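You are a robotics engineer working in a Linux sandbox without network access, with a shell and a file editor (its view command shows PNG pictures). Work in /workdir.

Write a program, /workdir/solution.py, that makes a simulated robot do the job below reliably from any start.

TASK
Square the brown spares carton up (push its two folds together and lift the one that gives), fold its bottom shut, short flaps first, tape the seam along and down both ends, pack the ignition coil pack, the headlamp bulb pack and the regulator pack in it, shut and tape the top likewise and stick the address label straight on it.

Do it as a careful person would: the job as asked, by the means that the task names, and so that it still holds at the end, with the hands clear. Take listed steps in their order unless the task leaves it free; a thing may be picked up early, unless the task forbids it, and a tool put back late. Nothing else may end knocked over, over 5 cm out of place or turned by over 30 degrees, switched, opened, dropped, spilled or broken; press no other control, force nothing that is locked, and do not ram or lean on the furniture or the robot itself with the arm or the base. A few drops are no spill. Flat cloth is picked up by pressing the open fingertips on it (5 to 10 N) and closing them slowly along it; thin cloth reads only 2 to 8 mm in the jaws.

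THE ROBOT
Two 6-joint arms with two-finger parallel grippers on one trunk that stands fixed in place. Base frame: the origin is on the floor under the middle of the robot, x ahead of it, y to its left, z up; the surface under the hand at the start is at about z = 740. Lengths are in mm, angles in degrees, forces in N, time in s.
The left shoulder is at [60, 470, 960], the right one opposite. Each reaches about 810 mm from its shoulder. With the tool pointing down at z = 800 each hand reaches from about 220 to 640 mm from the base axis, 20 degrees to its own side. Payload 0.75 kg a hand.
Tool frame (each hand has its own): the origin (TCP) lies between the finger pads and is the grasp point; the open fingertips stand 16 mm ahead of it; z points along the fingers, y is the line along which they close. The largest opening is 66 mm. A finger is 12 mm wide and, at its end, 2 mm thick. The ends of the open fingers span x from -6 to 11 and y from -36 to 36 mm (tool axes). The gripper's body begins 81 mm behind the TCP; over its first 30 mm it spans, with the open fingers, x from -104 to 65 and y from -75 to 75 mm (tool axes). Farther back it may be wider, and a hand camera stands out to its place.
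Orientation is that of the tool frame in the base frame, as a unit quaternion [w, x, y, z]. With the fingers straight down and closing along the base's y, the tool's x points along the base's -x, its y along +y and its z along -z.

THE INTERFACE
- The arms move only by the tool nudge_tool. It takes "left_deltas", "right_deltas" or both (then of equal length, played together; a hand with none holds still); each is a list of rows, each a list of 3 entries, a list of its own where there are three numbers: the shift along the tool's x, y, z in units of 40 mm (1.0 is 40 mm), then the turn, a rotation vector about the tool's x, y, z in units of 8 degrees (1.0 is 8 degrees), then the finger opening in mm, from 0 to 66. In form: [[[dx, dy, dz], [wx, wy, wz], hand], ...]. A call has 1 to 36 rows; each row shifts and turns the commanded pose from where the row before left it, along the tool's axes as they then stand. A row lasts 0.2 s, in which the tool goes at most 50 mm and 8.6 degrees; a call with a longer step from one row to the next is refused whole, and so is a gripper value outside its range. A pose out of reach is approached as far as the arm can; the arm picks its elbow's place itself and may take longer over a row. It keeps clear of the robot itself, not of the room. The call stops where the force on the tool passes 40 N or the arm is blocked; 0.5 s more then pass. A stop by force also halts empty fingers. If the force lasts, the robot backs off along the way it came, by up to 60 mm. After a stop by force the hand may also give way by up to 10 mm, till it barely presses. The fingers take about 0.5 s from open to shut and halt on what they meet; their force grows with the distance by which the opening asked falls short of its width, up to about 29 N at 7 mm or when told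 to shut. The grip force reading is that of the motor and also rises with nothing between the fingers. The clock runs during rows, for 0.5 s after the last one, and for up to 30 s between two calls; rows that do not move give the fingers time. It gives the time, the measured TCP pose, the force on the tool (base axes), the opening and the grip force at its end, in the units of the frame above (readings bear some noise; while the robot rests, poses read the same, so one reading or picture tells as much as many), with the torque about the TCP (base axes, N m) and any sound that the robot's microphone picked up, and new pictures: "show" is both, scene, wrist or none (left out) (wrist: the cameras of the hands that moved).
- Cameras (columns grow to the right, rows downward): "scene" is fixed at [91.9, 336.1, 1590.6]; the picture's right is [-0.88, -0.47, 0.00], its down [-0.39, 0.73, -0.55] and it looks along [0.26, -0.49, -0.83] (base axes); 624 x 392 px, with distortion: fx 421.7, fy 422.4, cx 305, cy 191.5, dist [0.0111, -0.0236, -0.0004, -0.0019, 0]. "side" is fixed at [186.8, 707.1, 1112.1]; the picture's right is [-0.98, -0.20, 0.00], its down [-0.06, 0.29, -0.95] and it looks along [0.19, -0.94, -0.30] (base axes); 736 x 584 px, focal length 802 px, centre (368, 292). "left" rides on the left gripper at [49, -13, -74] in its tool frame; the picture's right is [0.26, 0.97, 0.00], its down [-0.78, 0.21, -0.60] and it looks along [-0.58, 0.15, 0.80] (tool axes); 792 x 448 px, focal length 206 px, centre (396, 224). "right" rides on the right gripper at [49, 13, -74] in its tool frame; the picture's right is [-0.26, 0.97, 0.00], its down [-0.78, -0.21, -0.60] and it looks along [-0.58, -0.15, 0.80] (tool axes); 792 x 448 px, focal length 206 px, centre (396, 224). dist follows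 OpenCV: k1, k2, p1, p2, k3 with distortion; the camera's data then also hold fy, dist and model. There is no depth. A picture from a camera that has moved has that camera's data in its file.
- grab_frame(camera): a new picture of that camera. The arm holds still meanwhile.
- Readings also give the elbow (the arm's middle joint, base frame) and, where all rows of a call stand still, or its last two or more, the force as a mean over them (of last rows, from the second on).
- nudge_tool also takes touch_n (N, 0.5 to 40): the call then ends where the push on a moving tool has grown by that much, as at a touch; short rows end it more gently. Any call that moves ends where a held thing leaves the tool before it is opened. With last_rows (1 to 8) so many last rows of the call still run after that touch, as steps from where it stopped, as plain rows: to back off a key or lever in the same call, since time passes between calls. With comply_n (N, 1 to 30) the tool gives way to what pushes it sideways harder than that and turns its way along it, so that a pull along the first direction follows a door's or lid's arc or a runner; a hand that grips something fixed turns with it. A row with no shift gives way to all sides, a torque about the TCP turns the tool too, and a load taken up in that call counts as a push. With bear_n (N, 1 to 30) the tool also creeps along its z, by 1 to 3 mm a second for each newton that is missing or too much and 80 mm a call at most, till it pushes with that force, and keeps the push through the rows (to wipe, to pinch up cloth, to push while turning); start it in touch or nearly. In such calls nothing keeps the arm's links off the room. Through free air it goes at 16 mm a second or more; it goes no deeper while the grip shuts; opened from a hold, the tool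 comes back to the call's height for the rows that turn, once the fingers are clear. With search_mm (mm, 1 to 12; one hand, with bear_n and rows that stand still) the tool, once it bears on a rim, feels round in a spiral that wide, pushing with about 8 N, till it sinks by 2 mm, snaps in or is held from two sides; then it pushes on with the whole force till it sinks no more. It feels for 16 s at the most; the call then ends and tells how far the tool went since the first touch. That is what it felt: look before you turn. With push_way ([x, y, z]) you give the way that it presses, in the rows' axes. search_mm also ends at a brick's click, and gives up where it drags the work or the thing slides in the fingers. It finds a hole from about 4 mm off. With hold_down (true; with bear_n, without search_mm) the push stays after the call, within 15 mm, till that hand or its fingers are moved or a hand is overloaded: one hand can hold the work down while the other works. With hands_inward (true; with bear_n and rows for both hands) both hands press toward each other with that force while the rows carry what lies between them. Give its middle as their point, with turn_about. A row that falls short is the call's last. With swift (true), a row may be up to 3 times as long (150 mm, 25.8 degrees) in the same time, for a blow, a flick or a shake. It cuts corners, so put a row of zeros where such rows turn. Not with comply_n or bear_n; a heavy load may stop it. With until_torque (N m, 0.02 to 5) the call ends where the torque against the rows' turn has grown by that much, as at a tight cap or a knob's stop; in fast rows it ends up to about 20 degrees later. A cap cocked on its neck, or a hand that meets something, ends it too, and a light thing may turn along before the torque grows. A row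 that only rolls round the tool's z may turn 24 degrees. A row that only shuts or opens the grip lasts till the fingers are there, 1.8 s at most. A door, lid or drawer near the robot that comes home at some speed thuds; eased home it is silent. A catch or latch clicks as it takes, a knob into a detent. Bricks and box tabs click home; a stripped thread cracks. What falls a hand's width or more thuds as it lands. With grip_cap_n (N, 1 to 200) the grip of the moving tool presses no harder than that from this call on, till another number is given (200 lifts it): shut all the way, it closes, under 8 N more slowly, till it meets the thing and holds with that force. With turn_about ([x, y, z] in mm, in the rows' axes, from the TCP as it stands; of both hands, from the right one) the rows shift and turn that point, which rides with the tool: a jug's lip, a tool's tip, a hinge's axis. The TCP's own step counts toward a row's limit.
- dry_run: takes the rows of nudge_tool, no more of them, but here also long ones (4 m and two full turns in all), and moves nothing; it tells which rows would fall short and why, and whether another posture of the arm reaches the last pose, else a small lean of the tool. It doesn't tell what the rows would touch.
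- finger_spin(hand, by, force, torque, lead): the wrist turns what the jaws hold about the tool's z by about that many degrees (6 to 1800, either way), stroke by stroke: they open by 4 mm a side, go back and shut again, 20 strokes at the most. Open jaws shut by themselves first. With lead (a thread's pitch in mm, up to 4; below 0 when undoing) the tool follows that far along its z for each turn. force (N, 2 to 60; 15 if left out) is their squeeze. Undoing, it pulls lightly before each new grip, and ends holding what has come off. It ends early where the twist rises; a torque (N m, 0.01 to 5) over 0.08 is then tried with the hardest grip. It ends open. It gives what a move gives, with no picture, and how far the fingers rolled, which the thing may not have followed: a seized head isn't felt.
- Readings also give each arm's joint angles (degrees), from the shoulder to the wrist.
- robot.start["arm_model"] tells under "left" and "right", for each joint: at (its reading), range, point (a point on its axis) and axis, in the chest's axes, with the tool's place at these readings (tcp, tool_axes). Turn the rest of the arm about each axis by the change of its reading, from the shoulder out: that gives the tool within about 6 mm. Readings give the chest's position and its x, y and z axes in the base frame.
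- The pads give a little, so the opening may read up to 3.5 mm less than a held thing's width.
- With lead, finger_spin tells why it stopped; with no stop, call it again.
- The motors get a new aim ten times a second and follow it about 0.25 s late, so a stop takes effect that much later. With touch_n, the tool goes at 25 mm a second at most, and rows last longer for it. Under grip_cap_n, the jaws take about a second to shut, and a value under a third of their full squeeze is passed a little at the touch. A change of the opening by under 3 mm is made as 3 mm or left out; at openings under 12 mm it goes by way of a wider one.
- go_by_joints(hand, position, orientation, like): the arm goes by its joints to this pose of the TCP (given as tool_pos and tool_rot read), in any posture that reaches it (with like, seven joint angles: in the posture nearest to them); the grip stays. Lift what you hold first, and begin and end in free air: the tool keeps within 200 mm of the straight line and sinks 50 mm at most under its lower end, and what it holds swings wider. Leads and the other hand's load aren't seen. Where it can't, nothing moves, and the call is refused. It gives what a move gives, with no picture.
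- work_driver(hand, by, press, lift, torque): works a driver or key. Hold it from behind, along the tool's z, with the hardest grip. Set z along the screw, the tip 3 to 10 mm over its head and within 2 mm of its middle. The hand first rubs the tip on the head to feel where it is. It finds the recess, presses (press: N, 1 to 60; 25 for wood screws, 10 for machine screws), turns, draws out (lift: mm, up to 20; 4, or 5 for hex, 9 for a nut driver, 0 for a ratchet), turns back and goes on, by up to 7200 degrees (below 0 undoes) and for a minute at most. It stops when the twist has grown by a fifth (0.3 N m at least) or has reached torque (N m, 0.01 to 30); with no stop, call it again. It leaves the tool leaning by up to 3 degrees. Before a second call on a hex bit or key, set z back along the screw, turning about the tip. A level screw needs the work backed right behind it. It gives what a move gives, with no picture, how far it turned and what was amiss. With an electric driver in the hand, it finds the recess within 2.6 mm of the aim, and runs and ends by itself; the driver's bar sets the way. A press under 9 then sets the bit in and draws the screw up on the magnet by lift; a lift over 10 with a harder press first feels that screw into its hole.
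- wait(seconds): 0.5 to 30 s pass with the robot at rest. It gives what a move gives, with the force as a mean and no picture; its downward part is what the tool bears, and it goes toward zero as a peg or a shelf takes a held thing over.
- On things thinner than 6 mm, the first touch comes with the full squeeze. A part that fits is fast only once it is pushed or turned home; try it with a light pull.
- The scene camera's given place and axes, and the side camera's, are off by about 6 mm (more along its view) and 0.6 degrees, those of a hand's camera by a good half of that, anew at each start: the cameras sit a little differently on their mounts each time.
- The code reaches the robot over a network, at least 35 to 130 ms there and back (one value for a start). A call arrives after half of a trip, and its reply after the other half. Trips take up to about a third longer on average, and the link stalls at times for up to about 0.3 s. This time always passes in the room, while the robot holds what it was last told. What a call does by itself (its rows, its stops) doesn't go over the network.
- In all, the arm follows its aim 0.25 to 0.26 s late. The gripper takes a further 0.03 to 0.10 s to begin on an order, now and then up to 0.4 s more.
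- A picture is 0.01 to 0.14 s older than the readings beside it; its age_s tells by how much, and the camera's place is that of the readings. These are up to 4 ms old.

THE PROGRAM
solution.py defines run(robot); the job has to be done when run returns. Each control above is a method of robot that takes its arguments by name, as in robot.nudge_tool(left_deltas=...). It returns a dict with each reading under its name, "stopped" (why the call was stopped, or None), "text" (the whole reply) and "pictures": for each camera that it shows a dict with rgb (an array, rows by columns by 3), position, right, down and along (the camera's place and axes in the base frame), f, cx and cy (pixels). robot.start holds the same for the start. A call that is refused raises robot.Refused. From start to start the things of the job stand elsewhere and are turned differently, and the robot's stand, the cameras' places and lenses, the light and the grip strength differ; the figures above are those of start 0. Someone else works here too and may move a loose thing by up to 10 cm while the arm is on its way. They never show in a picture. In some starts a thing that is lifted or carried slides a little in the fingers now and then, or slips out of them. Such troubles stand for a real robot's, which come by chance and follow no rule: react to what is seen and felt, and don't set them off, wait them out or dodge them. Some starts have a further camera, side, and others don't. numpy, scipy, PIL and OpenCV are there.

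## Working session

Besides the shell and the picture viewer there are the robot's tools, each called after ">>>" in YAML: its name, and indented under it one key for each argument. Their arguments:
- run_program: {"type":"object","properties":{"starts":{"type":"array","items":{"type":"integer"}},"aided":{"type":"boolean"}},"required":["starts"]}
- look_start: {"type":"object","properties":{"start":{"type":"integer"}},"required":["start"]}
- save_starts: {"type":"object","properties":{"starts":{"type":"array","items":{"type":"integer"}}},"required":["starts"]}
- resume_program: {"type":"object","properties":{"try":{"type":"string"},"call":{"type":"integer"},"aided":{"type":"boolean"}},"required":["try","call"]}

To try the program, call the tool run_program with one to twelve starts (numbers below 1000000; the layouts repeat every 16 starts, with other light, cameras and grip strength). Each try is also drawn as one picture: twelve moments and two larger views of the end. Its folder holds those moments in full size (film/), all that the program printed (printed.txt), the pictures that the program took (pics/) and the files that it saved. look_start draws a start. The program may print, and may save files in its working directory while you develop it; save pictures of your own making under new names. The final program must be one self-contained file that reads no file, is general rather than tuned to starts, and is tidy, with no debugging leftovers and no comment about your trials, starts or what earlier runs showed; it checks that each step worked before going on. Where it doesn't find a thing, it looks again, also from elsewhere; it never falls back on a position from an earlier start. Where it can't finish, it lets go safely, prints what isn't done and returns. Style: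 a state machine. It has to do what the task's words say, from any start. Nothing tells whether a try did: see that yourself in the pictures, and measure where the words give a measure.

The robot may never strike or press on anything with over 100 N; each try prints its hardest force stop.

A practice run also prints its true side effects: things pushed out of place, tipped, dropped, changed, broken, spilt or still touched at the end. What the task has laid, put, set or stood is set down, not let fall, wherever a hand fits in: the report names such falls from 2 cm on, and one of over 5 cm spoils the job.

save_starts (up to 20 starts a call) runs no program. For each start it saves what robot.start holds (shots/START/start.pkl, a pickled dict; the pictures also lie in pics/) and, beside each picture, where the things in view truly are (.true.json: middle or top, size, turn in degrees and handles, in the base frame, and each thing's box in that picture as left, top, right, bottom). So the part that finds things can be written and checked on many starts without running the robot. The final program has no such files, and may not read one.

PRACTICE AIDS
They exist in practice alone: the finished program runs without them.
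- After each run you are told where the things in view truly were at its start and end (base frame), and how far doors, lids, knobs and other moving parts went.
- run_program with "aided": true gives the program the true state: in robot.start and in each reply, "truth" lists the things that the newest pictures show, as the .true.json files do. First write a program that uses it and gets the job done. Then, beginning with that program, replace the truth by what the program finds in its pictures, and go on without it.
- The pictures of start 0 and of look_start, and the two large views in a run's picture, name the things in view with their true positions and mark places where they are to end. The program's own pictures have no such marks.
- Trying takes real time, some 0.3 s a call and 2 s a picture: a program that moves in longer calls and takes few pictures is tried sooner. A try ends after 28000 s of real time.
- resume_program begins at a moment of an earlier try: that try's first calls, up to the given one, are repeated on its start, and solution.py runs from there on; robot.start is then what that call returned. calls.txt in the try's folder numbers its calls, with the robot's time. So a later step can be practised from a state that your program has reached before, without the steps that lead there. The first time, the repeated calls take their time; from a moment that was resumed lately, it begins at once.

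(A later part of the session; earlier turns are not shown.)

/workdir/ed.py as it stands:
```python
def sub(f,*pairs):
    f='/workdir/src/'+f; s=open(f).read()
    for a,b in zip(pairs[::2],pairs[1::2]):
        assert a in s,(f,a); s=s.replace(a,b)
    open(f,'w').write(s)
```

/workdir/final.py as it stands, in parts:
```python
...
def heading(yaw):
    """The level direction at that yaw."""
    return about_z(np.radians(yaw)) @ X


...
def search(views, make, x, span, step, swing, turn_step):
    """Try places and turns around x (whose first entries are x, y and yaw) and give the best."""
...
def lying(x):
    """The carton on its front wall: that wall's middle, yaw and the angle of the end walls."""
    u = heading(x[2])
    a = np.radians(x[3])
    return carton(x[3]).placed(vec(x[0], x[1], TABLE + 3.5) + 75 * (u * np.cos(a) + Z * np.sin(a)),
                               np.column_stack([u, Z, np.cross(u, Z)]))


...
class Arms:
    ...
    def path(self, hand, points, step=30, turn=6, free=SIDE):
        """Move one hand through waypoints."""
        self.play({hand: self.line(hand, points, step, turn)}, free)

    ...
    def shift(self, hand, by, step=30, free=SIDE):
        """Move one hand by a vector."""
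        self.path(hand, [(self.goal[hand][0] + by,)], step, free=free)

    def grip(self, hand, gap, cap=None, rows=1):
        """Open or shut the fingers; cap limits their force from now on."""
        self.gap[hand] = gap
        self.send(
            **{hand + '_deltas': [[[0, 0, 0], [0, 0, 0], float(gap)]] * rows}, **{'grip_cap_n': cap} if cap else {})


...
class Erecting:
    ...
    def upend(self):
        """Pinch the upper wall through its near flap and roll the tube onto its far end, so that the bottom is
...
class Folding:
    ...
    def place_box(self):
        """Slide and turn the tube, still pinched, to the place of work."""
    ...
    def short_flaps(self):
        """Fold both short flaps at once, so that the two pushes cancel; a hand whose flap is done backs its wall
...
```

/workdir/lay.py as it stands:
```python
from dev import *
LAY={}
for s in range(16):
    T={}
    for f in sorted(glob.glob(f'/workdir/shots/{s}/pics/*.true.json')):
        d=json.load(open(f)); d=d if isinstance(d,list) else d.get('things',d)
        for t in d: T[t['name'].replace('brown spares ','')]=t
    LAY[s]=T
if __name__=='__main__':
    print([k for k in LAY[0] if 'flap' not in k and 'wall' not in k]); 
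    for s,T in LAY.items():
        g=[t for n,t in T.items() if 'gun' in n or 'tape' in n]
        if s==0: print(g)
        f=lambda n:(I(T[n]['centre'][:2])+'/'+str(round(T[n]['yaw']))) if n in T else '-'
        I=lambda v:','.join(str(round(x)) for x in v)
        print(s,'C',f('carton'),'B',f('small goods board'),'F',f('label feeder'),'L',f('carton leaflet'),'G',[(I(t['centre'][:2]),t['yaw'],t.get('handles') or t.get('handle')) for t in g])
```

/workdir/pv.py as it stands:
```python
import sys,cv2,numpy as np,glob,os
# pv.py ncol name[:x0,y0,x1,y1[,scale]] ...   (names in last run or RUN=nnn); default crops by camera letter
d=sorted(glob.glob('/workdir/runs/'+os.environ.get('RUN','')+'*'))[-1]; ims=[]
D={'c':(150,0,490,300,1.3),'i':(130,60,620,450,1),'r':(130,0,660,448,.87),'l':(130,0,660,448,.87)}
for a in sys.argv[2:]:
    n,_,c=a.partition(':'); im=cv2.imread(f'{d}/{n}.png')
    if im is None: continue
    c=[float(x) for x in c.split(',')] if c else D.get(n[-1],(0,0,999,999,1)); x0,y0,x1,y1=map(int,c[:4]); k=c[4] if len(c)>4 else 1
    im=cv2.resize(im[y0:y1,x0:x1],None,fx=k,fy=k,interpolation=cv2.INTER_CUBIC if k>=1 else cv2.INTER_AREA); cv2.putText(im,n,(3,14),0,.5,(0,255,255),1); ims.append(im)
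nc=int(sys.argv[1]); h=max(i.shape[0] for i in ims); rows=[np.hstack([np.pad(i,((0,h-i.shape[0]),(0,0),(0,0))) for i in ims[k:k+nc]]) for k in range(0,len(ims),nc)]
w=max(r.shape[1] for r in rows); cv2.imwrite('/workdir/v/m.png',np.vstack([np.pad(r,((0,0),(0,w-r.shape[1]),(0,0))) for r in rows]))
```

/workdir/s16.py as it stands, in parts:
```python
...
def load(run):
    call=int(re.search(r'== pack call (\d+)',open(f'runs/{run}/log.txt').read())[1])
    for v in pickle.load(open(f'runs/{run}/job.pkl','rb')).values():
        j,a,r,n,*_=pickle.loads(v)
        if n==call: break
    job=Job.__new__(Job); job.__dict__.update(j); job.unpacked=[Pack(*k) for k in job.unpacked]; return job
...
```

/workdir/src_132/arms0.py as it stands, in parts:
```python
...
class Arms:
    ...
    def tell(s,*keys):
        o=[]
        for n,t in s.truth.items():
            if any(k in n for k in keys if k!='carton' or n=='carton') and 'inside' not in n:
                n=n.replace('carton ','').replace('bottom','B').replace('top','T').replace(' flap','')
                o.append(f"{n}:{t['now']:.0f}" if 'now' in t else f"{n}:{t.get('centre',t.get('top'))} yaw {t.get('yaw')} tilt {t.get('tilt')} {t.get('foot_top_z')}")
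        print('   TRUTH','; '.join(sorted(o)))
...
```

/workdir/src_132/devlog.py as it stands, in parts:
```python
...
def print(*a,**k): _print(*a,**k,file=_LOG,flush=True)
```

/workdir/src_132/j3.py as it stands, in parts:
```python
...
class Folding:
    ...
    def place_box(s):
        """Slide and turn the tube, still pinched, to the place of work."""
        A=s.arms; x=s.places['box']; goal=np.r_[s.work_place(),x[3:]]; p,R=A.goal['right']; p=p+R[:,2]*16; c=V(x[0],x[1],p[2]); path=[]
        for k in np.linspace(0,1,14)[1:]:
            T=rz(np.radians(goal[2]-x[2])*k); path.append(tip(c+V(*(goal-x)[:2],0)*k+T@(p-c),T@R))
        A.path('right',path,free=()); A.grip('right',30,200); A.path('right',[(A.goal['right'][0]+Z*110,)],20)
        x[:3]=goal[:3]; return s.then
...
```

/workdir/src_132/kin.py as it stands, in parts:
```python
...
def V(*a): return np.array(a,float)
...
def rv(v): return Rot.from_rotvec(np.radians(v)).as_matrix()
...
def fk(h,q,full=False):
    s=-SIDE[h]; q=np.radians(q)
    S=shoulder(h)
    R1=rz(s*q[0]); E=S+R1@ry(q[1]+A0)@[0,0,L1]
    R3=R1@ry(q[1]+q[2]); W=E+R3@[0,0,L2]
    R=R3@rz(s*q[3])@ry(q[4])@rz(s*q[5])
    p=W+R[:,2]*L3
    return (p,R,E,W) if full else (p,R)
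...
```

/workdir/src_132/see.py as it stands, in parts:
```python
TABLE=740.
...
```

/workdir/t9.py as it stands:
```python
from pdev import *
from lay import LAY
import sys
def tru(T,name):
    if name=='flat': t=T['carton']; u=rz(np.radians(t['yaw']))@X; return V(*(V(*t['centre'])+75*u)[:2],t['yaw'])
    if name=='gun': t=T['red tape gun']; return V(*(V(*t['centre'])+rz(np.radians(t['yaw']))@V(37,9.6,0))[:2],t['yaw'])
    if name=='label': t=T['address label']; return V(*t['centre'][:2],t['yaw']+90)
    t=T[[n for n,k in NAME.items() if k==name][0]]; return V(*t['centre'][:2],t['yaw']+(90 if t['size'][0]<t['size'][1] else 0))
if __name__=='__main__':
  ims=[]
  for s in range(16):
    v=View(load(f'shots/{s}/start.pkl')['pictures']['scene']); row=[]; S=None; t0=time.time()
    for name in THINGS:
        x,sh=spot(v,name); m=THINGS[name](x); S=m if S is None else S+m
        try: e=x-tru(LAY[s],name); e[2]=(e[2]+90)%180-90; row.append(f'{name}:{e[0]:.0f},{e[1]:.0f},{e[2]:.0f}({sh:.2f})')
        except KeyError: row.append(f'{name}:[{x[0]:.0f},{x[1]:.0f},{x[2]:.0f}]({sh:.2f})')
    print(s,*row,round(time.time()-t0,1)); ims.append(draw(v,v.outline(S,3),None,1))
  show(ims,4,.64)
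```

View /workdir/v/m.png

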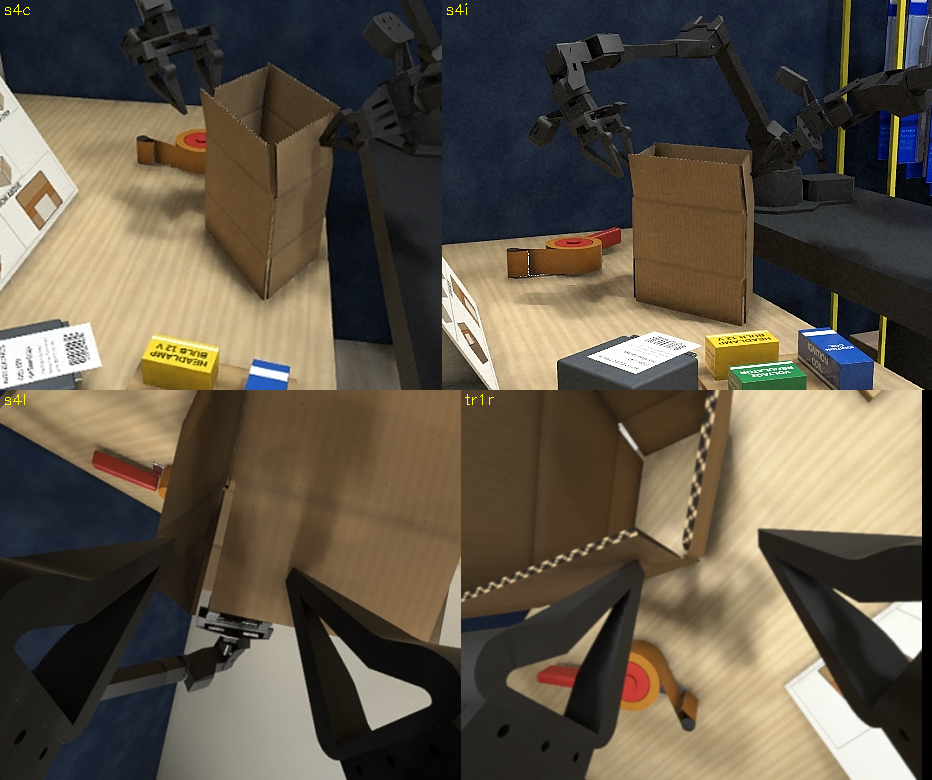

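```bash
cd /workdir && for d in runs/10[2-9]_start* runs/11*_start* runs/12*_start* runs/13[0-2]_start*; do [ -f $d/log.txt ] || continue; awk -v d=$d '/== short_flaps/{n++} n==1&&/ T (|s4|s6|s9|sh) +c /{ match($0,/th [0-9]+ B [^ ]+/); printf "%s | ", substr($0,RSTART,RLENGTH); k=1} /== crease_short|== recover/{if(n==1){n=2}} END{if(k)print d}' $d/log.txt; done 2>/dev/null | cut -c1-250
```

```text
th 79 B -2/-8/0/0 | th 81 B 0/-9/16/12 | th 82 B -1/-11/25/25 | th 84 B -2/-14/42/44 | th 87 B -2/-20/82/77 | runs/102_start11
th 81 B 0/0/0/0 | th 85 B 0/1/16/14 | th 87 B 0/1/28/25 | th 87 B 0/0/52/46 | th 87 B 0/0/89/84 | runs/102_start12
th 85 B -1/-1/1/0 | th 59 B -1/-1/4/4 | th 50 B -1/-1/3/2 | th 44 B 0/-1/2/1 | th 36 B 0/-1/2/1 | runs/102_start13
th 80 B 0/0/0/0 | th 85 B 0/0/18/15 | th 90 B 1/1/35/21 | th 90 B 2/1/59/42 | th 90 B 2/1/90/80 | runs/102_start14
th 80 B 0/0/0/0 | th 82 B 0/1/15/13 | th 86 B 1/1/30/20 | th 87 B 0/0/51/41 | th 87 B 0/0/84/80 | runs/102_start15
th 81 B 0/0/0/0 | th 84 B 0/0/14/13 | th 87 B 1/1/29/22 | th 87 B 1/1/50/45 | th 88 B 0/0/88/81 | runs/102_start19
th 80 B 0/0/0/0 | th 83 B 0/1/14/13 | th 85 B 0/1/26/23 | th 86 B 0/0/49/45 | th 87 B -1/0/86/82 | runs/102_start2
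th 80 B 0/0/0/0 | th 82 B 0/1/15/14 | th 85 B 0/1/27/24 | th 86 B 0/0/48/46 | th 87 B -1/0/90/84 | runs/102_start9
th 81 B 0/0/0/0 | th 88 B 0/0/16/14 | th 88 B 0/0/31/26 | th 90 B 0/1/50/48 | th 90 B 0/1/88/84 | runs/103_start12
th 79 B 0/0/0/0 | th 86 B 0/0/15/14 | th 86 B 0/0/27/27 | th 86 B 0/0/38/45 | th 87 B 0/-1/78/86 | runs/103_start13
th 85 B -2/-10/0/0 | th 84 B -1/-11/16/14 | th 84 B -1/-12/30/26 | th 86 B -2/-15/49/46 | th 87 B -1/-22/84/79 | runs/103_start14
th 77 B 0/0/0/0 | th 83 B 0/1/14/14 | th 84 B 0/0/25/24 | th 86 B 0/-1/40/43 | th 87 B 0/-1/81/86 | runs/103_start20
th 80 B 0/-3/0/0 | th 87 B 0/-3/14/14 | th 93 B 0/-3/16/31 | th 96 B -3/-1/29/47 | th 93 B -4/-3/75/78 | runs/103_start21
th 76 B -1/0/0/0 | th 86 B 0/0/17/16 | th 86 B 0/0/31/29 | th 87 B 0/0/54/49 | th 87 B 0/0/90/84 | runs/103_start22
th 80 B 0/0/0/0 | th 87 B 0/0/16/14 | th 87 B 0/0/31/29 | th 88 B 0/0/52/50 | th 88 B 0/0/90/84 | runs/103_start23
th 78 B 0/0/0/0 | th 83 B 0/0/14/13 | th 84 B 0/0/26/25 | th 85 B -1/-1/38/43 | th 87 B 0/-1/81/89 | runs/103_start24
th 81 B 0/0/0/0 | th 88 B 0/0/16/14 | th 88 B 0/0/31/26 | th 90 B 0/1/49/48 | th 90 B 1/1/88/84 | runs/104_start12
th 85 B 1/-6/0/0 | th 94 B 1/-6/14/14 | th 94 B 1/-6/28/26 | th 95 B -2/-5/48/45 | th 92 B -1/-7/86/84 | runs/104_start14
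th 79 B 0/-1/0/0 | th 85 B 0/0/14/14 | th 86 B 0/1/23/28 | th 87 B 1/0/36/50 | th 88 B 1/-1/69/87 | runs/104_start20
th 80 B -2/-3/0/0 | th 87 B 0/-3/14/14 | th 92 B 0/-3/20/29 | th 93 B 0/-2/37/49 | th 92 B -1/-4/89/88 | runs/104_start21
th 77 B 0/0/0/0 | th 85 B 0/1/16/15 | th 86 B 0/0/31/28 | th 87 B 0/0/44/49 | th 87 B 0/0/82/84 | runs/104_start22
th 80 B 0/0/0/0 | th 86 B 0/0/15/13 | th 87 B 0/0/29/27 | th 88 B 0/1/49/48 | th 88 B 0/1/90/84 | runs/104_start23
th 79 B 0/0/0/0 | th 85 B 0/0/14/14 | th 86 B 0/0/25/25 | th 86 B 0/0/38/46 | th 87 B 0/-1/75/87 | runs/104_start24
th 81 B 1/0/1/0 | th 89 B 1/0/18/15 | th 89 B 1/0/33/27 | th 90 B 1/0/53/49 | th 90 B 1/0/91/85 | runs/104_start26
th 81 B 0/0/0/0 | th 84 B 0/0/13/13 | th 85 B 0/0/24/24 | th 86 B 0/0/38/43 | th 87 B 0/0/80/84 | runs/107_start13
th 80 B 0/0/0/0 | th 85 B 0/0/14/14 | th 90 B 0/1/18/31 | th 95 B -3/1/17/53 | th 88 B -2/1/6/60 | runs/115_start37
th 80 B 0/0/0/0 | th 85 B 0/0/14/15 | th 92 B 0/1/14/33 | th 96 B -4/1/14/52 | th 90 B -2/1/3/62 | th 90 B -2/1/3/37 | runs/116_start37
th 80 B 0/0/0/0 | th 85 B 0/0/14/14 | th 87 B 0/0/22/29 | th 88 B 1/1/46/45 | th 88 B 1/1/93/84 | th 87 B 1/1/47/41 | runs/117_start37
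th 86 B 0/-1/3/37 | runs/119_start37
th 87 B 90/90/90/90 | th 87 B 90/90/90/90 | th 87 B 90/90/90/90 | th 87 B 90/90/90/90 | th 87 B 90/90/90/90 | th 87 B 90/90/-/90 | runs/128_start60
th 87 B 90/90/90/90 | th 87 B 90/90/90/90 | th 87 B 90/90/90/90 | th 87 B 90/90/90/90 | th 87 B 90/90/90/90 | th 87 B 90/90/-/90 | runs/129_start67
th 87 B 90/90/90/90 | runs/130_start67
th 82 B 0/0/2/0 | th 88 B 0/0/19/14 | th 88 B 0/0/34/26 | th 89 B 0/0/54/48 | th 90 B 0/1/92/88 | th 88 B 0/1/47/44 | runs/132_start58
```

```bash
cd /workdir && for d in runs/112_start* runs/122_start* runs/126_start*; do awk -v d=$d '/== short_flaps/{n++} n==1&&/found/&&!f{f=1; s=$0; sub(/.*found [0-9]+ /,"",s); printf "%s %s", d, s} n>=1&&/^short_flaps:/&&!g{g=1; printf " %s",$0} /== crease_short/{if(!z){z=1;print ""; exit}}' $d/log.txt; done | cut -c1-200
```

```text
runs/112_start32 [361.1, -171.9, -47.0, 80.5, 0.6, 1.2, 9.7, -3.7] [0.8 0.9] 0.62
runs/112_start33 [361.0, -171.2, -45.8, 80.3, -2.5, -0.3, 7.6, 0.4] [0.8 0.9] 0.55
runs/112_start34 [362.3, -176.7, -46.8, 79.5, 0.8, -0.6, 4.1, 4.2] [0.9 0.9] 0.56
runs/112_start35 [356.7, -176.3, -47.0, 79.6, 2.8, 2.3, 8.4, 4.0] [0.9 0.9] 0.52
runs/112_start36 [359.0, -165.1, -46.7, 76.4, 1.4, -0.1, 0.6, -0.5] [0.9 0.8] 0.48
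runs/112_start37 [361.1, -172.5, -46.9, 79.3, 2.6, 0.9, 1.0, -3.0] [0.8 0.8] 0.56
runs/112_start38 [351.7, -165.8, -47.2, 75.8, 0.2, 0.8, 9.1, -1.1] [0.8 0.8] 0.56
runs/112_start39 [359.2, -173.7, -47.1, 79.8, 0.4, 0.1, 10.3, -3.2] [0.8 0.9] 0.59
runs/112_start40 [355.3, -179.9, -45.8, 79.8, -0.6, 2.5, 6.5, 4.3] [0.9 0.9] 0.63
runs/112_start41 [360.4, -177.0, -45.6, 80.3, -0.1, -0.9, 7.7, 5.4] [0.9 0.9] 0.49
runs/112_start42 [350.7, -217.6, -46.8, 79.9, 0.5, 2.5, 8.1, -2.5] [0.8 0.8] 0.63
runs/112_start43 [353.9, -171.8, -47.2, 79.9, 0.3, -3.9, 3.8, 3.0] [0.8 0.8] 0.54 short_flaps: the short flaps do not give
runs/122_start44 [358.8, -175.8, -46.7, 81.1, 4.0, 1.3, 3.3, 5.9] [0.8 0.8] 0.57 short_flaps: a short flap is not folded
runs/122_start45 [361.4, -176.7, -46.0, 79.9, 0.2, 1.8, 7.0, -4.6] [0.8 0.9] 0.5
runs/122_start46 [358.4, -173.7, -47.0, 79.5, 0.4, 1.7, 7.6, 0.8] [0.8 0.9] 0.54 short_flaps: a short flap is not folded
runs/122_start47 [358.0, -172.2, -47.0, 79.2, 0.4, 0.2, 6.6, 1.4] [0.8 0.9] 0.54
runs/122_start48 [364.0, -177.2, -46.9, 80.1, 0.5, 0.6, 7.8, 2.9] [0.8 0.9] 0.58
runs/122_start49 [361.1, -172.6, -46.2, 80.4, 0.0, -0.5, 5.6, 1.2] [0.8 0.9] 0.51
runs/122_start50 [361.8, -179.1, -46.0, 80.8, 0.3, 0.9, 6.7, 4.7] [0.8 0.9] 0.53
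runs/122_start51 [358.5, -177.7, -46.5, 80.5, -0.3, 1.3, 8.2, -2.7] [0.8 0.9] 0.53 short_flaps: a short flap is not folded
runs/122_start52 [360.0, -166.6, -47.5, 73.0, 3.3, -0.2, 6.7, -1.7] [0.9 0.8] 0.46
runs/122_start53 [363.4, -172.1, -47.7, 80.9, -0.7, 2.3, -1.2, -2.2] [0.8 0.8] 0.53 short_flaps: a short flap is not folded
runs/122_start54 [356.8, -166.3, -46.7, 78.7, -0.3, 2.1, 7.4, -2.3] [0.8 0.9] 0.55
runs/122_start55 [356.1, -173.9, -45.8, 79.5, -4.4, 1.1, 5.5, -2.8] [0.9 0.9] 0.55 short_flaps: a short flap is not folded
runs/126_start56 [353.4, -176.4, -46.2, 78.2, 0.4, 1.1, 9.9, 4.0] [1.  0.9] 0.53
runs/126_start57 [364.6, -177.2, -46.6, 82.2, 0.5, 3.6, 8.2, 1.3] [0.8 0.8] 0.57
runs/126_start58 [349.2, -217.1, -46.8, 82.9, -2.2, -6.4, 8.2, -3.5] [0.8 0.8] 0.58 short_flaps: the short flaps were missed
runs/126_start59 [352.5, -171.0, -46.5, 80.1, -1.3, -6.8, 7.4, 3.1] [0.8 0.8] 0.55 short_flaps: the short flaps do not give
runs/126_start60 [353.9, -176.5, -45.3, 80.6, 2.8, 0.8, 8.4, -0.7] [0.8 0.8] 0.57
runs/126_start61 [362.4, -181.1, -45.9, 80.0, -1.5, 3.2, 4.7, 2.0] [0.8 0.9] 0.56
runs/126_start62 [362.6, -173.9, -47.5, 80.6, -0.5, 3.8, 10.2, -2.8] [0.9 0.9] 0.58
runs/126_start63 [356.9, -174.7, -47.1, 79.7, -0.3, 1.4, 8.9, 2.8] [0.8 0.9] 0.51
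runs/126_start64 [360.7, -173.2, -46.7, 78.7, 0.6, 2.2, 8.9, -1.5] [0.8 0.8] 0.59
runs/126_start65 [358.3, -175.1, -46.6, 79.9, 0.4, 0.2, 8.7, 4.3] [0.8 0.8] 0.55
runs/126_start66 [361.4, -174.5, -46.7, 79.1, 0.7, 1.8, 10.8, -3.1] [0.8 0.8] 0.58
runs/126_start67 [359.2, -177.4, -47.1, 80.2, 3.9, 2.5, 4.4, 5.1] [0.8 0.8] 0.57
```

```bash
cd /workdir && for d in runs/10[2-9]_start* runs/11*_start* runs/12*_start* runs/13[0-4]_start*; do [ -f $d/log.txt ] || continue; awk -v d=$d '/T u0|T u1/{ s=$0; sub(/ T [-0-9]+\/.*\| l e.* r e/," r e",s); sub(/ +T /,"",s); printf "%s | ", s; k=1} /== short_flaps/{n++} n==1&&k&&/ T  c /&&!z{z=1; match($0,/th [0-9]+ B [^ ]+/); printf "%s ", substr($0,RSTART,RLENGTH)} END{if(k)print d}' $d/log.txt; done 2>/dev/null | sed 's/runs.//; s/hz [-0-9.]* //g' | cut -c1-250
```

```text
u0 c 428 -247 819 l -60/-0 th 81 B 0/-9/0/0 r e 2 -1 0 f -8 -3 2 g4 | u1 c 417 -255 867 l -59/0 th 79 B 0/0/0/0 r e 0 -1 -2 f 1 1 2 g3 | th 81 B 0/0/0/0 107_start13
u0 c 391 -299 818 l -89/0 th 84 B 0/-8/2/0 r e 1 2 0 f -3 -1 0 g3 | u1 c 394 -296 869 l -89/-0 th 81 B 0/1/2/0 r e -1 0 -2 f 1 0 1 g3 | th 82 B 0/0/2/0 132_start58
u0 c 367 -259 818 l -75/0 th 84 B 0/-9/0/0 r e 1 1 -1 f -4 -1 0 g3 | u1 c 402 -257 866 l -76/0 th 86 B -2/-3/0/0 r e -1 -1 -2 f 2 1 0 g3 | th 87 B -1/-10/0/0 134_start71
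u0 c 367 -226 818 l -100/0 th 82 B 0/-9/0/0 r e 0 -1 -2 f -2 -1 0 g3 | u1 c 388 -230 867 l -100/0 th 80 B -2/-2/0/0 r e -3 -2 -2 f 0 0 2 g3 | th 79 B -2/-9/0/0 134_start75
u0 c 382 -255 820 l -69/-0 th 82 B 0/-9/0/0 r e 1 1 1 f -2 -1 1 g3 | u1 c 415 -246 876 l -69/1 th 92 B -1/-8/0/0 r e -3 -1 -6 f 0 0 6 g3 | th 86 B -1/-7/0/0 134_start77
```

```bash
cd /workdir && python3 - <<'E'
from ed import sub
sub('j3.py',"A.path('right',path,free=()); A.grip('right',30,200); A.path('right',[(A.goal['right'][0]+Z*110,)],20)",
"A.path('right',path,free=()); s.tell('p0',('scene','side','right')); A.grip('right',30,200); s.tell('p1',('scene','side','right')); A.path('right',[(A.goal['right'][0]+Z*110,)],20); s.tell('p2',('scene','side'))")
E
./mk.sh "short_flaps" "UNTIL=['short_flaps']"; RUN=134_start75 python3 pv.py 2 u0c u0i u1c u1i
```

```text
(no output)
```

View /workdir/v/m.png

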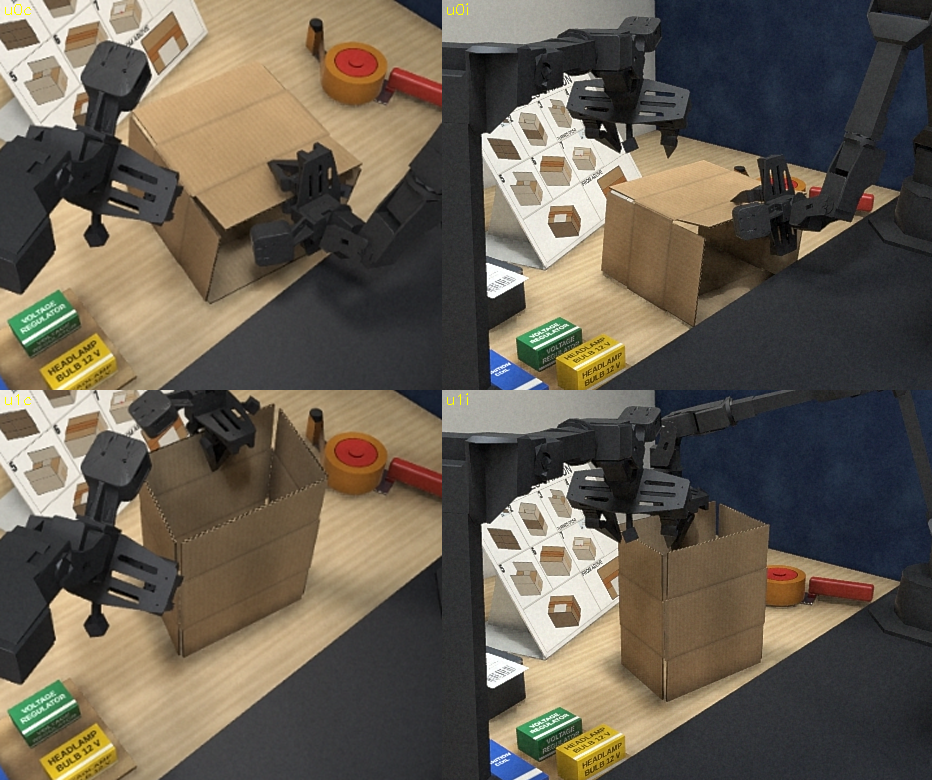

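>>> resume_program:
  try: "134_start75"
  call: 55
  aided: true

```text
start 75: the program ran to its end; ended at 123 s after 11 calls; force stops 0; side effects: none; picture: runs/135_start75/film.png
truly, at the start (base frame, mm): brown spares carton middle [376.0, -180.0, 742.0], turned -99.0 degrees; ignition coil pack middle [337.0, 222.0, 770.0], turned -93.0 degrees; brown spares carton inside top [332.0, -173.0, 818.0], turned -99.0 degrees; headlamp bulb pack middle [286.0, 117.0, 771.0], turned -93.0 degrees; regulator pack middle [375.0, 112.0, 767.0], turned -93.0 degrees; address label middle [533.0, 99.0, 815.0], turned -84.0 degrees; brown spares carton back wall middle [352.0, -328.0, 751.0], turned to 178.0 degrees (shut 90.0, open 0.0); small goods board middle [333.0, 154.0, 744.0], turned -93.0 degrees; brown spares carton left wall middle [381.0, -145.0, 748.0], turned to 2.0 degrees (shut 90.0, open 0.0); brown spares carton back top flap middle [440.0, -342.0, 751.0], turned to 0.0 degrees (shut 90.0, open 0.0); brown spares carton front top flap middle [464.0, -194.0, 742.0], turned to 0.0 degrees (shut 90.0, open 0.0); brown spares carton back bottom flap middle [265.0, -314.0, 751.0], turned to 0.0 degrees (shut 90.0, open 0.0); brown spares carton left top flap middle [465.0, -158.0, 748.0], turned to 0.0 degrees (shut 90.0, open 0.0); brown spares carton front bottom flap middle [288.0, -166.0, 742.0], turned to 0.0 degrees (shut 90.0, open 0.0); brown spares carton left bottom flap middle [298.0, -132.0, 748.0], turned to 0.0 degrees (shut 90.0, open 0.0); label feeder middle [559.0, 102.0, 777.0], turned -84.0 degrees
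truly, at the end (base frame, mm): brown spares carton middle [279.0, -207.0, 866.0], turned -47.0 degrees; ignition coil pack middle [337.0, 222.0, 770.0], turned -93.0 degrees; brown spares carton inside top [335.0, -154.0, 911.0], turned -47.0 degrees; headlamp bulb pack middle [286.0, 117.0, 771.0], turned -93.0 degrees; regulator pack middle [375.0, 112.0, 767.0], turned -93.0 degrees; address label middle [533.0, 99.0, 815.0], turned -84.0 degrees; brown spares carton back bottom flap middle [412.0, -119.0, 955.0], turned to -9.2 degrees (shut 90.0, open 0.0); brown spares carton left bottom flap middle [267.0, -84.0, 951.0], turned to -0.0 degrees (shut 90.0, open 0.0); brown spares carton right bottom flap middle [419.0, -247.0, 951.0], turned to -0.0 degrees (shut 90.0, open 0.0); brown spares carton back wall middle [408.0, -124.0, 866.0], turned to 100.8 degrees (shut 90.0, open 0.0); brown spares carton front bottom flap middle [278.0, -208.0, 955.0], turned to -1.5 degrees (shut 90.0, open 0.0); brown spares carton left wall middle [267.0, -84.0, 866.0], turned to 79.2 degrees (shut 90.0, open 0.0); brown spares carton right wall middle [420.0, -247.0, 866.0], turned to 79.2 degrees (shut 90.0, open 0.0); brown spares carton back top flap middle [407.0, -124.0, 778.0], turned to 1.1 degrees (shut 90.0, open 0.0); brown spares carton left top flap middle [267.0, -84.0, 782.0], turned to 0.0 degrees (shut 90.0, open 0.0); brown spares carton right top flap middle [419.0, -247.0, 782.0], turned to -0.0 degrees (shut 90.0, open 0.0)
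truly, parts that move: brown spares carton back wall turns from 90 (shut) to 0 (open) degrees: 178 at the start, 45 to 178 on the way, 100.8 at the end; brown spares carton left wall turns from 90 (shut) to 0 (open) degrees: 2 at the start, 2 to 135 on the way, 79.2 at the end; brown spares carton back top flap turns from 90 (shut) to 0 (open) degrees: 0 at the start, 0 to 2.2 on the way, 1.1 at the end; brown spares carton front top flap turns from 90 (shut) to 0 (open) degrees: 0 at the start, 0 to 1.4 on the way, 0.7 at the end; brown spares carton back bottom flap turns from 90 (shut) to 0 (open) degrees: 0 at the start, -9.3 to 0 on the way, -9.2 at the end; brown spares carton left top flap turns from 90 (shut) to 0 (open) degrees: 0 at the start, 0 to 0 on the way, 0 at the end; brown spares carton front bottom flap turns from 90 (shut) to 0 (open) degrees: 0 at the start, -1.5 to 0 on the way, -1.5 at the end; brown spares carton left bottom flap turns from 90 (shut) to 0 (open) degrees: 0 at the start, 0 to 0 on the way, -0 at the end
```

```bash
cd /workdir && cat runs/135_start75/log.txt | cut -c1-220; RUN=135_start75 python3 pv.py 3 p0i p1i p2i p0r p1r p0c
```

```text
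resumed (np.float64(0.20000000000004547), '/workdir/runs/134_start75/job.pkl')
== place_box call 55 t=115 real=0
   T p0 c 343 -165 866 l -47/-0 hz -1.00 th 79 B -2/-2/0/0 T -/1/0/0 | l e -1 4 4 f 2 -4 -4 g66 r e 0 -2 -2 f 1 1 1 g3
   T p1 c 343 -165 866 l -47/-0 hz -1.00 th 79 B -2/-9/0/0 T -/1/0/0 | l e -2 4 4 f 2 -4 -4 g66 r e -1 -2 -2 f 1 1 1 g30
   T p2 c 343 -165 866 l -47/-0 hz -1.00 th 79 B -2/-9/0/0 T -/1/0/0 | l e -2 4 4 f 2 -5 -4 g66 r e 2 0 -3 f 0 1 1 g30
== short_flaps call 64 t=123 real=13
== end call 66 t=123 real=13
```

View /workdir/v/m.png

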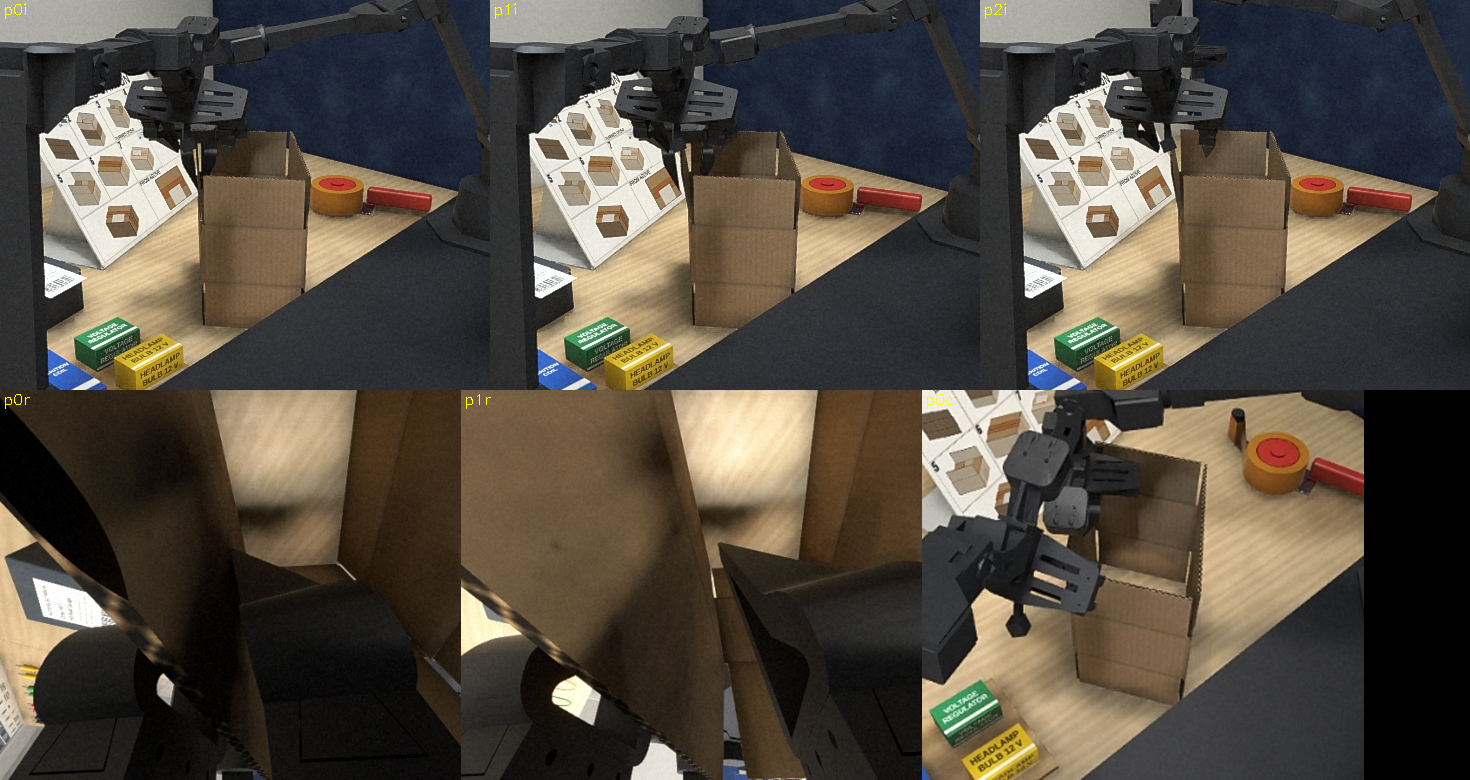

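```bash
cd /workdir; cat pj.py | head -40; cat > /tmp/a.py <<'E'
import sys; sys.path.insert(0,'/workdir')
from pj import *
import pickle,glob
for d in sys.argv[1:]:
    st=pickle.load(open(f'/workdir/runs/{d}/job.pkl','rb'))
    for k,v in st.items():
        j,a,r,n,T,aided=pickle.loads(v)
        if j['state']=='place_box':
            q=np.delete(a['now']['right_joint angles'],2)+r['fix'][18:24]; p,R=fk('right',q); t=p+R[:,2]*16
            w=T.get('carton back wall'); 
            print(d,n,'tip',np.round(t,1),'z-axis',np.round(R[:,2],3),'goal',np.round(a['goal']['right'][0]+a['goal']['right'][1][:,2]*16,1),'wall',w and (np.round(w['centre'],1),w['n']),'box',np.round(j['places']['box'][:4],1))
            break
E
python3 /tmp/a.py 134_start71 134_start75 134_start77 132_start58 107_start13
```

```text
import glob as _g
exec(''.join(open(f).read() for f in ['/workdir/src/%s.py'%n for n in('head','kin','see','arms')]+sorted(_g.glob('/workdir/src/j?.py'))+['/workdir/exp/tr.py']))
exec(open('/workdir/pdev.py').read().split('\n',1)[1])
from lay import LAY
exec('def tru'+open('/workdir/t9.py').read().split('def tru')[1].split('if __name__')[0])
def I(v): return ' '.join(str(int(round(x))) for x in v)
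def jobstate(run,i=-1):
    d=load(f'runs/{run}/job.pkl'); j,a,r,n,T,_=pickle.loads(list(d.values())[i]); rig=Rig(); rig.__dict__.update(r); return j,a,rig,T
def pview(run,n,rig):
    f=_g.glob(f'runs/{run}/p{n}_*.pkl')[0]; cam=f.split('_')[-1][:-4]; d=load(f)
    return rig.view(cam,d,d['q'].get(cam) if 'q' in d else None),d
def overlay(v,shape,im=None,col=(0,255,255)):
    im=np.ascontiguousarray(v.rgb[:,:,::-1]).copy() if im is None else im; o=v.outline(shape,4)
    if o is not None:
        for u in o['uv']: cv2.circle(im,tuple(np.int32(u)),1,col,-1)
    return im
134_start71 132 tip [ 475.4 -239.6  919.5] z-axis [-0. -0. -1.] goal [ 476.  -239.1  921.4] wall (array([ 477., -243.,  867.]), 134) box [ 400.8 -258.8  -75.8   83.4]
134_start75 55 tip [ 469.  -260.5  919.4] z-axis [-0.  0. -1.] goal [ 471.3 -258.5  921.4] wall (array([ 461., -256.,  867.]), 57) box [ 392.8 -248.5  -99.1   82.3]
134_start77 66 tip [ 476.5 -208.4  933.3] z-axis [ 0.1 -0.2 -1. ] goal [ 479.9 -207.   940.4] wall (array([ 485., -216.,  885.]), 68) box [ 404.7 -236.6  -68.5   83.5]
132_start58 100 tip [ 474.9 -307.   919.2] z-axis [-0. -0. -1.] goal [ 475.9 -306.6  921.7] wall (array([ 470., -305.,  866.]), 102) box [ 397.8 -308.4  -88.7   84.6]
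107_start13 86 tip [ 486.5 -220.9  919.6] z-axis [ 0.2 -0.3 -0.9] goal [ 486.  -220.1  922. ] wall (array([ 489., -228.,  867.]), 88) box [ 420.6 -260.9  -58.6   83.5]
```

```bash
cd /workdir && python3 - <<'E'
from ed import sub
sub('j3.py',"A.grip('right',30,200); s.tell('p1',('scene','side','right')); A.path('right',[(A.goal['right'][0]+Z*110,)],20)",
"A.grip('right',13,200); s.tell('p1',('scene','side','right')); A.shift('right',Z*20,10,()); s.tell(); A.path('right',[(A.goal['right'][0]+Z*90,None,30)],20)")
E
./mk.sh "short_flaps" "UNTIL=['short_flaps']"
```

```text
(no output)
```

>>> resume_program:
  try: "134_start75"
  call: 55
  aided: true

```text
start 75: the program ran to its end; ended at 124 s after 13 calls; force stops 0; side effects: none; picture: runs/136_start75/film.png
truly, at the start (base frame, mm): brown spares carton middle [376.0, -180.0, 742.0], turned -99.0 degrees; ignition coil pack middle [337.0, 222.0, 770.0], turned -93.0 degrees; brown spares carton inside top [332.0, -173.0, 818.0], turned -99.0 degrees; headlamp bulb pack middle [286.0, 117.0, 771.0], turned -93.0 degrees; regulator pack middle [375.0, 112.0, 767.0], turned -93.0 degrees; address label middle [533.0, 99.0, 815.0], turned -84.0 degrees; brown spares carton back wall middle [352.0, -328.0, 751.0], turned to 178.0 degrees (shut 90.0, open 0.0); small goods board middle [333.0, 154.0, 744.0], turned -93.0 degrees; brown spares carton left wall middle [381.0, -145.0, 748.0], turned to 2.0 degrees (shut 90.0, open 0.0); brown spares carton back top flap middle [440.0, -342.0, 751.0], turned to 0.0 degrees (shut 90.0, open 0.0); brown spares carton front top flap middle [464.0, -194.0, 742.0], turned to 0.0 degrees (shut 90.0, open 0.0); brown spares carton back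 bottom flap middle [265.0, -314.0, 751.0], turned to 0.0 degrees (shut 90.0, open 0.0); brown spares carton left top flap middle [465.0, -158.0, 748.0], turned to 0.0 degrees (shut 90.0, open 0.0); brown spares carton front bottom flap middle [288.0, -166.0, 742.0], turned to 0.0 degrees (shut 90.0, open 0.0); brown spares carton left bottom flap middle [298.0, -132.0, 748.0], turned to 0.0 degrees (shut 90.0, open 0.0); label feeder middle [559.0, 102.0, 777.0], turned -84.0 degrees
truly, at the end (base frame, mm): brown spares carton middle [279.0, -207.0, 866.0], turned -47.0 degrees; ignition coil pack middle [337.0, 222.0, 770.0], turned -93.0 degrees; brown spares carton inside top [335.0, -154.0, 911.0], turned -47.0 degrees; headlamp bulb pack middle [286.0, 117.0, 771.0], turned -93.0 degrees; regulator pack middle [375.0, 112.0, 767.0], turned -93.0 degrees; address label middle [533.0, 99.0, 815.0], turned -84.0 degrees; brown spares carton back bottom flap middle [412.0, -119.0, 955.0], turned to -9.2 degrees (shut 90.0, open 0.0); brown spares carton left bottom flap middle [267.0, -83.0, 951.0], turned to -0.0 degrees (shut 90.0, open 0.0); brown spares carton right bottom flap middle [420.0, -247.0, 951.0], turned to -0.0 degrees (shut 90.0, open 0.0); brown spares carton back wall middle [408.0, -123.0, 866.0], turned to 100.8 degrees (shut 90.0, open 0.0); brown spares carton front bottom flap middle [278.0, -207.0, 955.0], turned to -1.4 degrees (shut 90.0, open 0.0); brown spares carton left wall middle [267.0, -83.0, 866.0], turned to 79.2 degrees (shut 90.0, open 0.0); brown spares carton right wall middle [420.0, -247.0, 866.0], turned to 79.2 degrees (shut 90.0, open 0.0); brown spares carton back top flap middle [407.0, -124.0, 778.0], turned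 to 1.1 degrees (shut 90.0, open 0.0); brown spares carton left top flap middle [267.0, -83.0, 782.0], turned to 0.0 degrees (shut 90.0, open 0.0); brown spares carton right top flap middle [420.0, -247.0, 782.0], turned to -0.0 degrees (shut 90.0, open 0.0)
truly, parts that move: brown spares carton back wall turns from 90 (shut) to 0 (open) degrees: 178 at the start, 100 to 178 on the way, 100.8 at the end; brown spares carton left wall turns from 90 (shut) to 0 (open) degrees: 2 at the start, 2 to 80 on the way, 79.2 at the end; brown spares carton back top flap turns from 90 (shut) to 0 (open) degrees: 0 at the start, 0 to 1.4 on the way, 1.1 at the end; brown spares carton front top flap turns from 90 (shut) to 0 (open) degrees: 0 at the start, 0 to 1.4 on the way, 0.7 at the end; brown spares carton back bottom flap turns from 90 (shut) to 0 (open) degrees: 0 at the start, -9.2 to 0 on the way, -9.2 at the end; brown spares carton left top flap turns from 90 (shut) to 0 (open) degrees: 0 at the start, 0 to 0 on the way, 0 at the end; brown spares carton front bottom flap turns from 90 (shut) to 0 (open) degrees: 0 at the start, -1.5 to 0 on the way, -1.4 at the end; brown spares carton left bottom flap turns from 90 (shut) to 0 (open) degrees: 0 at the start, 0 to 0 on the way, -0 at the end
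```

```bash
cd /workdir && cat $(ls -d runs/*_start75 | tail -1)/log.txt | cut -c1-220
```

```text
resumed (np.float64(0.20000000000004547), '/workdir/runs/134_start75/job.pkl')
== place_box call 55 t=115 real=0
   T p0 c 343 -165 866 l -47/-0 hz -1.00 th 79 B -2/-2/0/0 T -/1/0/0 | l e -1 4 4 f 2 -4 -4 g66 r e 0 -2 -2 f 1 1 1 g3
   T p1 c 343 -165 866 l -47/-0 hz -1.00 th 79 B -2/-9/0/0 T -/1/0/0 | l e -2 4 4 f 2 -4 -4 g66 r e -1 -2 -2 f 1 1 1 g13
   T  c 343 -166 867 l -47/-0 hz -1.00 th 79 B -1/-9/0/0 T -/1/0/0 | l e -2 4 4 f 2 -4 -4 g66 r e 0 -2 -8 f -1 0 6 g13
   T p2 c 343 -165 866 l -47/-0 hz -1.00 th 79 B -1/-9/0/0 T -/1/0/0 | l e -2 4 4 f 2 -5 -4 g66 r e -1 -2 -8 f -1 -1 5 g30
== short_flaps call 66 t=124 real=16
== end call 68 t=124 real=16
```

```bash
cd /workdir; grep -n "STAND=" src/*.py | cut -c1-300; cat > /tmp/a.py <<'E'
import sys,re,glob; sys.path.insert(0,'/workdir')
from pj import *
out=[]
for d in sorted(glob.glob('/workdir/runs/1[0-3]*_start*')):
    try: L=open(d+'/log.txt').read()
    except: continue
    m=re.search(r'== upend.*?\n((?:(?!== ).*\n)*)== place_box.*\n(?:.*\n)*?== short_flaps.*\n(?:.*\n)*? +found \d+ (\[.*?\])',L)
    if not m: continue
    f=re.findall(r'found \d+ (\[.*?\])',m.group(1))
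    if not f: continue
    x=V(*eval(f[-1])); b=eval(m.group(2))
    u=heading(x[2]); away=np.cross(Z,u); edge=lying(x).C[3]*[1,1,0]+Z*TABLE+away*126; front=V(x[0],x[1],TABLE)+away*126; worst=99
    for k in np.linspace(0,1,100):
        T=rv(-u*90*k); slide=away*(321.5-edge[0])*min(1,k*2.2)+Z*4*np.sin(np.pi*k)
        for e in(-110,110):
            p=front+u*e+slide+T@(-away*252); worst=min(worst,max(p[0]-195,p[2]-833) if min(p[0]-195,p[2]-833)<0 else np.hypot(p[0]-195,p[2]-833))
    out.append((worst,d[14:],np.round(x),b[3:6]))
for o in sorted(out,key=lambda o:o[0]): print(round(o[0]),*o[1:])
E
python3 /tmp/a.py
```

```text
src/see.py:43:LABEL=block((114,76,.4),WHITE); FEEDER=block((118,120,75),GREY).placed(X*26,np.eye(3)); STAND=block((400,1200,833),GREY)
-33 126_start58 [ 346. -228.  -79.   84.] [82.9, -2.2, -6.4]
-28 103_start14 [ 358. -221.  -79.   83.] [86.1, -2.4, 0.6]
-28 134_start71 [ 364. -249.  -76.   83.] [88.1, -0.6, -5.2]
-28 104_start14 [ 344. -222.  -86.   83.] [85.2, -0.8, -1.6]
-27 134_start77 [ 378. -242.  -68.   84.] [86.7, -2.2, -2.7]
-22 112_start38 [ 381. -161. -110.   83.] [75.8, 0.2, 0.8]
-22 122_start54 [ 382. -161. -111.   83.] [78.7, -0.3, 2.1]
-22 103_start22 [ 382. -164. -110.   84.] [78.5, 1.3, -0.4]
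-22 104_start22 [ 382. -161. -110.   83.] [76.4, 1.0, 0.3]
-21 101_start6 [ 383. -155. -111.   83.] [75.1, 0.2, 0.8]
-21 103_start21 [ 351. -218.  -91.   83.] [79.2, 1.3, 0.2]
-21 104_start26 [ 365. -266.  -85.   84.] [82.6, 0.6, 1.7]
-20 104_start21 [ 355. -216.  -92.   83.] [80.5, -0.4, 0.4]
-20 102_start11 [ 373. -203.  -98.   83.] [79.1, -2.3, -8.2]
-20 112_start43 [ 376. -204. -100.   83.] [79.9, 0.3, -3.9]
-20 126_start59 [ 373. -207.  -99.   82.] [80.1, -1.3, -6.8]
-20 134_start75 [ 372. -217.  -99.   82.] [78.3, -1.2, -10.0]
-20 102_start13 [ 378. -271.  -82.   83.] [82.9, 1.9, -1.7]
-15 104_start23 [ 370. -210.  -91.   83.] [80.1, 0.1, 0.7]
-14 103_start23 [ 370. -211.  -90.   83.] [79.6, -0.1, 0.8]
-14 112_start40 [ 379. -278.  -93.   82.] [79.8, -0.6, 2.5]
-13 102_start2 [ 387. -196.  -96.   83.] [80.2, 0.4, -1.1]
-13 100_start2 [ 386. -193.  -96.   83.] [78.9, 0.5, -1.1]
-12 101_start8 [ 385. -263.  -93.   82.] [79.2, -1.6, 2.9]
-12 122_start45 [ 416. -225.  -74.   83.] [79.9, 0.2, 1.8]
-12 126_start61 [ 415. -217.  -75.   83.] [80.0, -1.5, 3.2]
-12 107_start13 [ 419. -238.  -59.   84.] [79.9, 0.9, -0.7]
-10 122_start48 [ 384. -232.  -91.   82.] [80.1, 0.5, 0.6]
-9 101_start5 [ 389. -216.  -92.   83.] [81.0, 0.5, 2.5]
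-9 103_start24 [ 390. -264.  -92.   81.] [78.0, 0.1, 2.3]
-8 101_start0 [ 390. -224.  -90.   81.] [79.4, 0.4, 0.1]
-8 101_start7 [ 389. -205.  -91.   83.] [79.8, 2.6, 2.3]
-8 103_start13 [ 401. -234.  -86.   81.] [78.8, 1.1, 1.4]
-8 112_start32 [ 386. -232.  -90.   82.] [80.5, 0.6, 1.2]
-8 112_start34 [ 407. -200.  -96.   82.] [79.5, 0.8, -0.6]
-8 112_start42 [ 390. -280.  -90.   83.] [79.9, 0.5, 2.5]
-8 126_start56 [ 390. -266.  -90.   83.] [78.2, 0.4, 1.1]
-8 126_start64 [ 390. -229.  -91.   82.] [78.7, 0.6, 2.2]
-8 126_start66 [ 403. -200.  -96.   83.] [79.1, 0.7, 1.8]
-8 132_start58 [ 390. -294.  -89.   85.] [82.1, -1.0, 1.0]
-8 122_start50 [ 405. -209.  -95.   82.] [80.8, 0.3, 0.9]
-7 122_start44 [ 422. -224.  -80.   82.] [81.1, 4.0, 1.3]
-6 122_start53 [ 402. -186.  -93.   83.] [80.9, -0.7, 2.3]
-6 104_start24 [ 396. -265.  -91.   82.] [77.3, 0.0, 0.7]
-6 126_start60 [ 425. -232.  -80.   82.] [80.6, 2.8, 0.8]
-6 102_start12 [ 424. -236.  -80.   83.] [81.0, -0.9, 2.6]
-5 104_start12 [ 425. -234.  -80.   83.] [82.1, -0.3, 0.7]
-5 112_start36 [ 423. -117.  -81.   82.] [76.4, 1.4, -0.1]
-5 122_start55 [ 402. -215.  -92.   83.] [79.5, -4.4, 1.1]
-5 103_start12 [ 425. -233.  -81.   83.] [81.3, -0.9, -0.5]
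-4 112_start39 [ 404. -213.  -90.   82.] [79.8, 0.4, 0.1]
-4 112_start41 [ 435. -214.  -76.   83.] [80.3, -0.1, -0.9]
-4 100_start1 [ 425. -220. -101.   84.] [81.1, 3.1, -0.4]
-4 102_start14 [ 401. -224.  -90.   82.] [77.6, -0.7, 1.8]
-4 103_start20 [ 430. -124.  -82.   82.] [77.2, 1.3, 6.4]
-4 104_start20 [ 425. -123.  -84.   82.] [75.4, 0.1, 3.5]
-4 122_start49 [ 427. -222. -102.   83.] [80.4, 0.0, -0.5]
-4 122_start52 [ 431. -131.  -80.   82.] [73.0, 3.3, -0.2]
-4 126_start57 [ 443. -214.  -73.   83.] [82.2, 0.5, 3.6]
-4 126_start62 [ 428. -179.  -82.   83.] [80.6, -0.5, 3.8]
-4 126_start65 [ 431. -221. -102.   83.] [79.9, 0.4, 0.2]
-4 112_start33 [ 432. -219. -102.   83.] [80.3, -2.5, -0.3]
-4 112_start37 [ 410. -183.  -92.   82.] [79.3, 2.6, 0.9]
-4 102_start15 [ 426. -222.  -98.   82.] [79.5, 4.0, -1.0]
-4 122_start46 [ 429. -182.  -83.   83.] [79.5, 0.4, 1.7]
-2 101_start4 [ 434. -134.  -82.   82.] [74.9, 0.5, 2.8]
0 122_start47 [ 432. -186.  -96.   82.] [79.2, 0.4, 0.2]
0 126_start63 [ 427. -195.  -95.   82.] [79.7, -0.3, 1.4]
3 126_start67 [ 438. -219.  -86.   82.] [80.2, 3.9, 2.5]
3 101_start3 [ 441. -218.  -86.   82.] [79.7, -0.6, 2.2]
3 122_start51 [ 443. -222.  -86.   83.] [80.5, -0.3, 1.3]
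3 102_start9 [ 438. -213.  -87.   82.] [79.7, 1.0, 2.2]
4 100_start3 [ 442. -220.  -86.   83.] [79.8, -0.9, 1.9]
4 112_start35 [ 439. -214.  -88.   82.] [79.6, 2.8, 2.3]
5 102_start19 [ 444. -220.  -87.   83.] [79.9, 3.6, 1.9]
```

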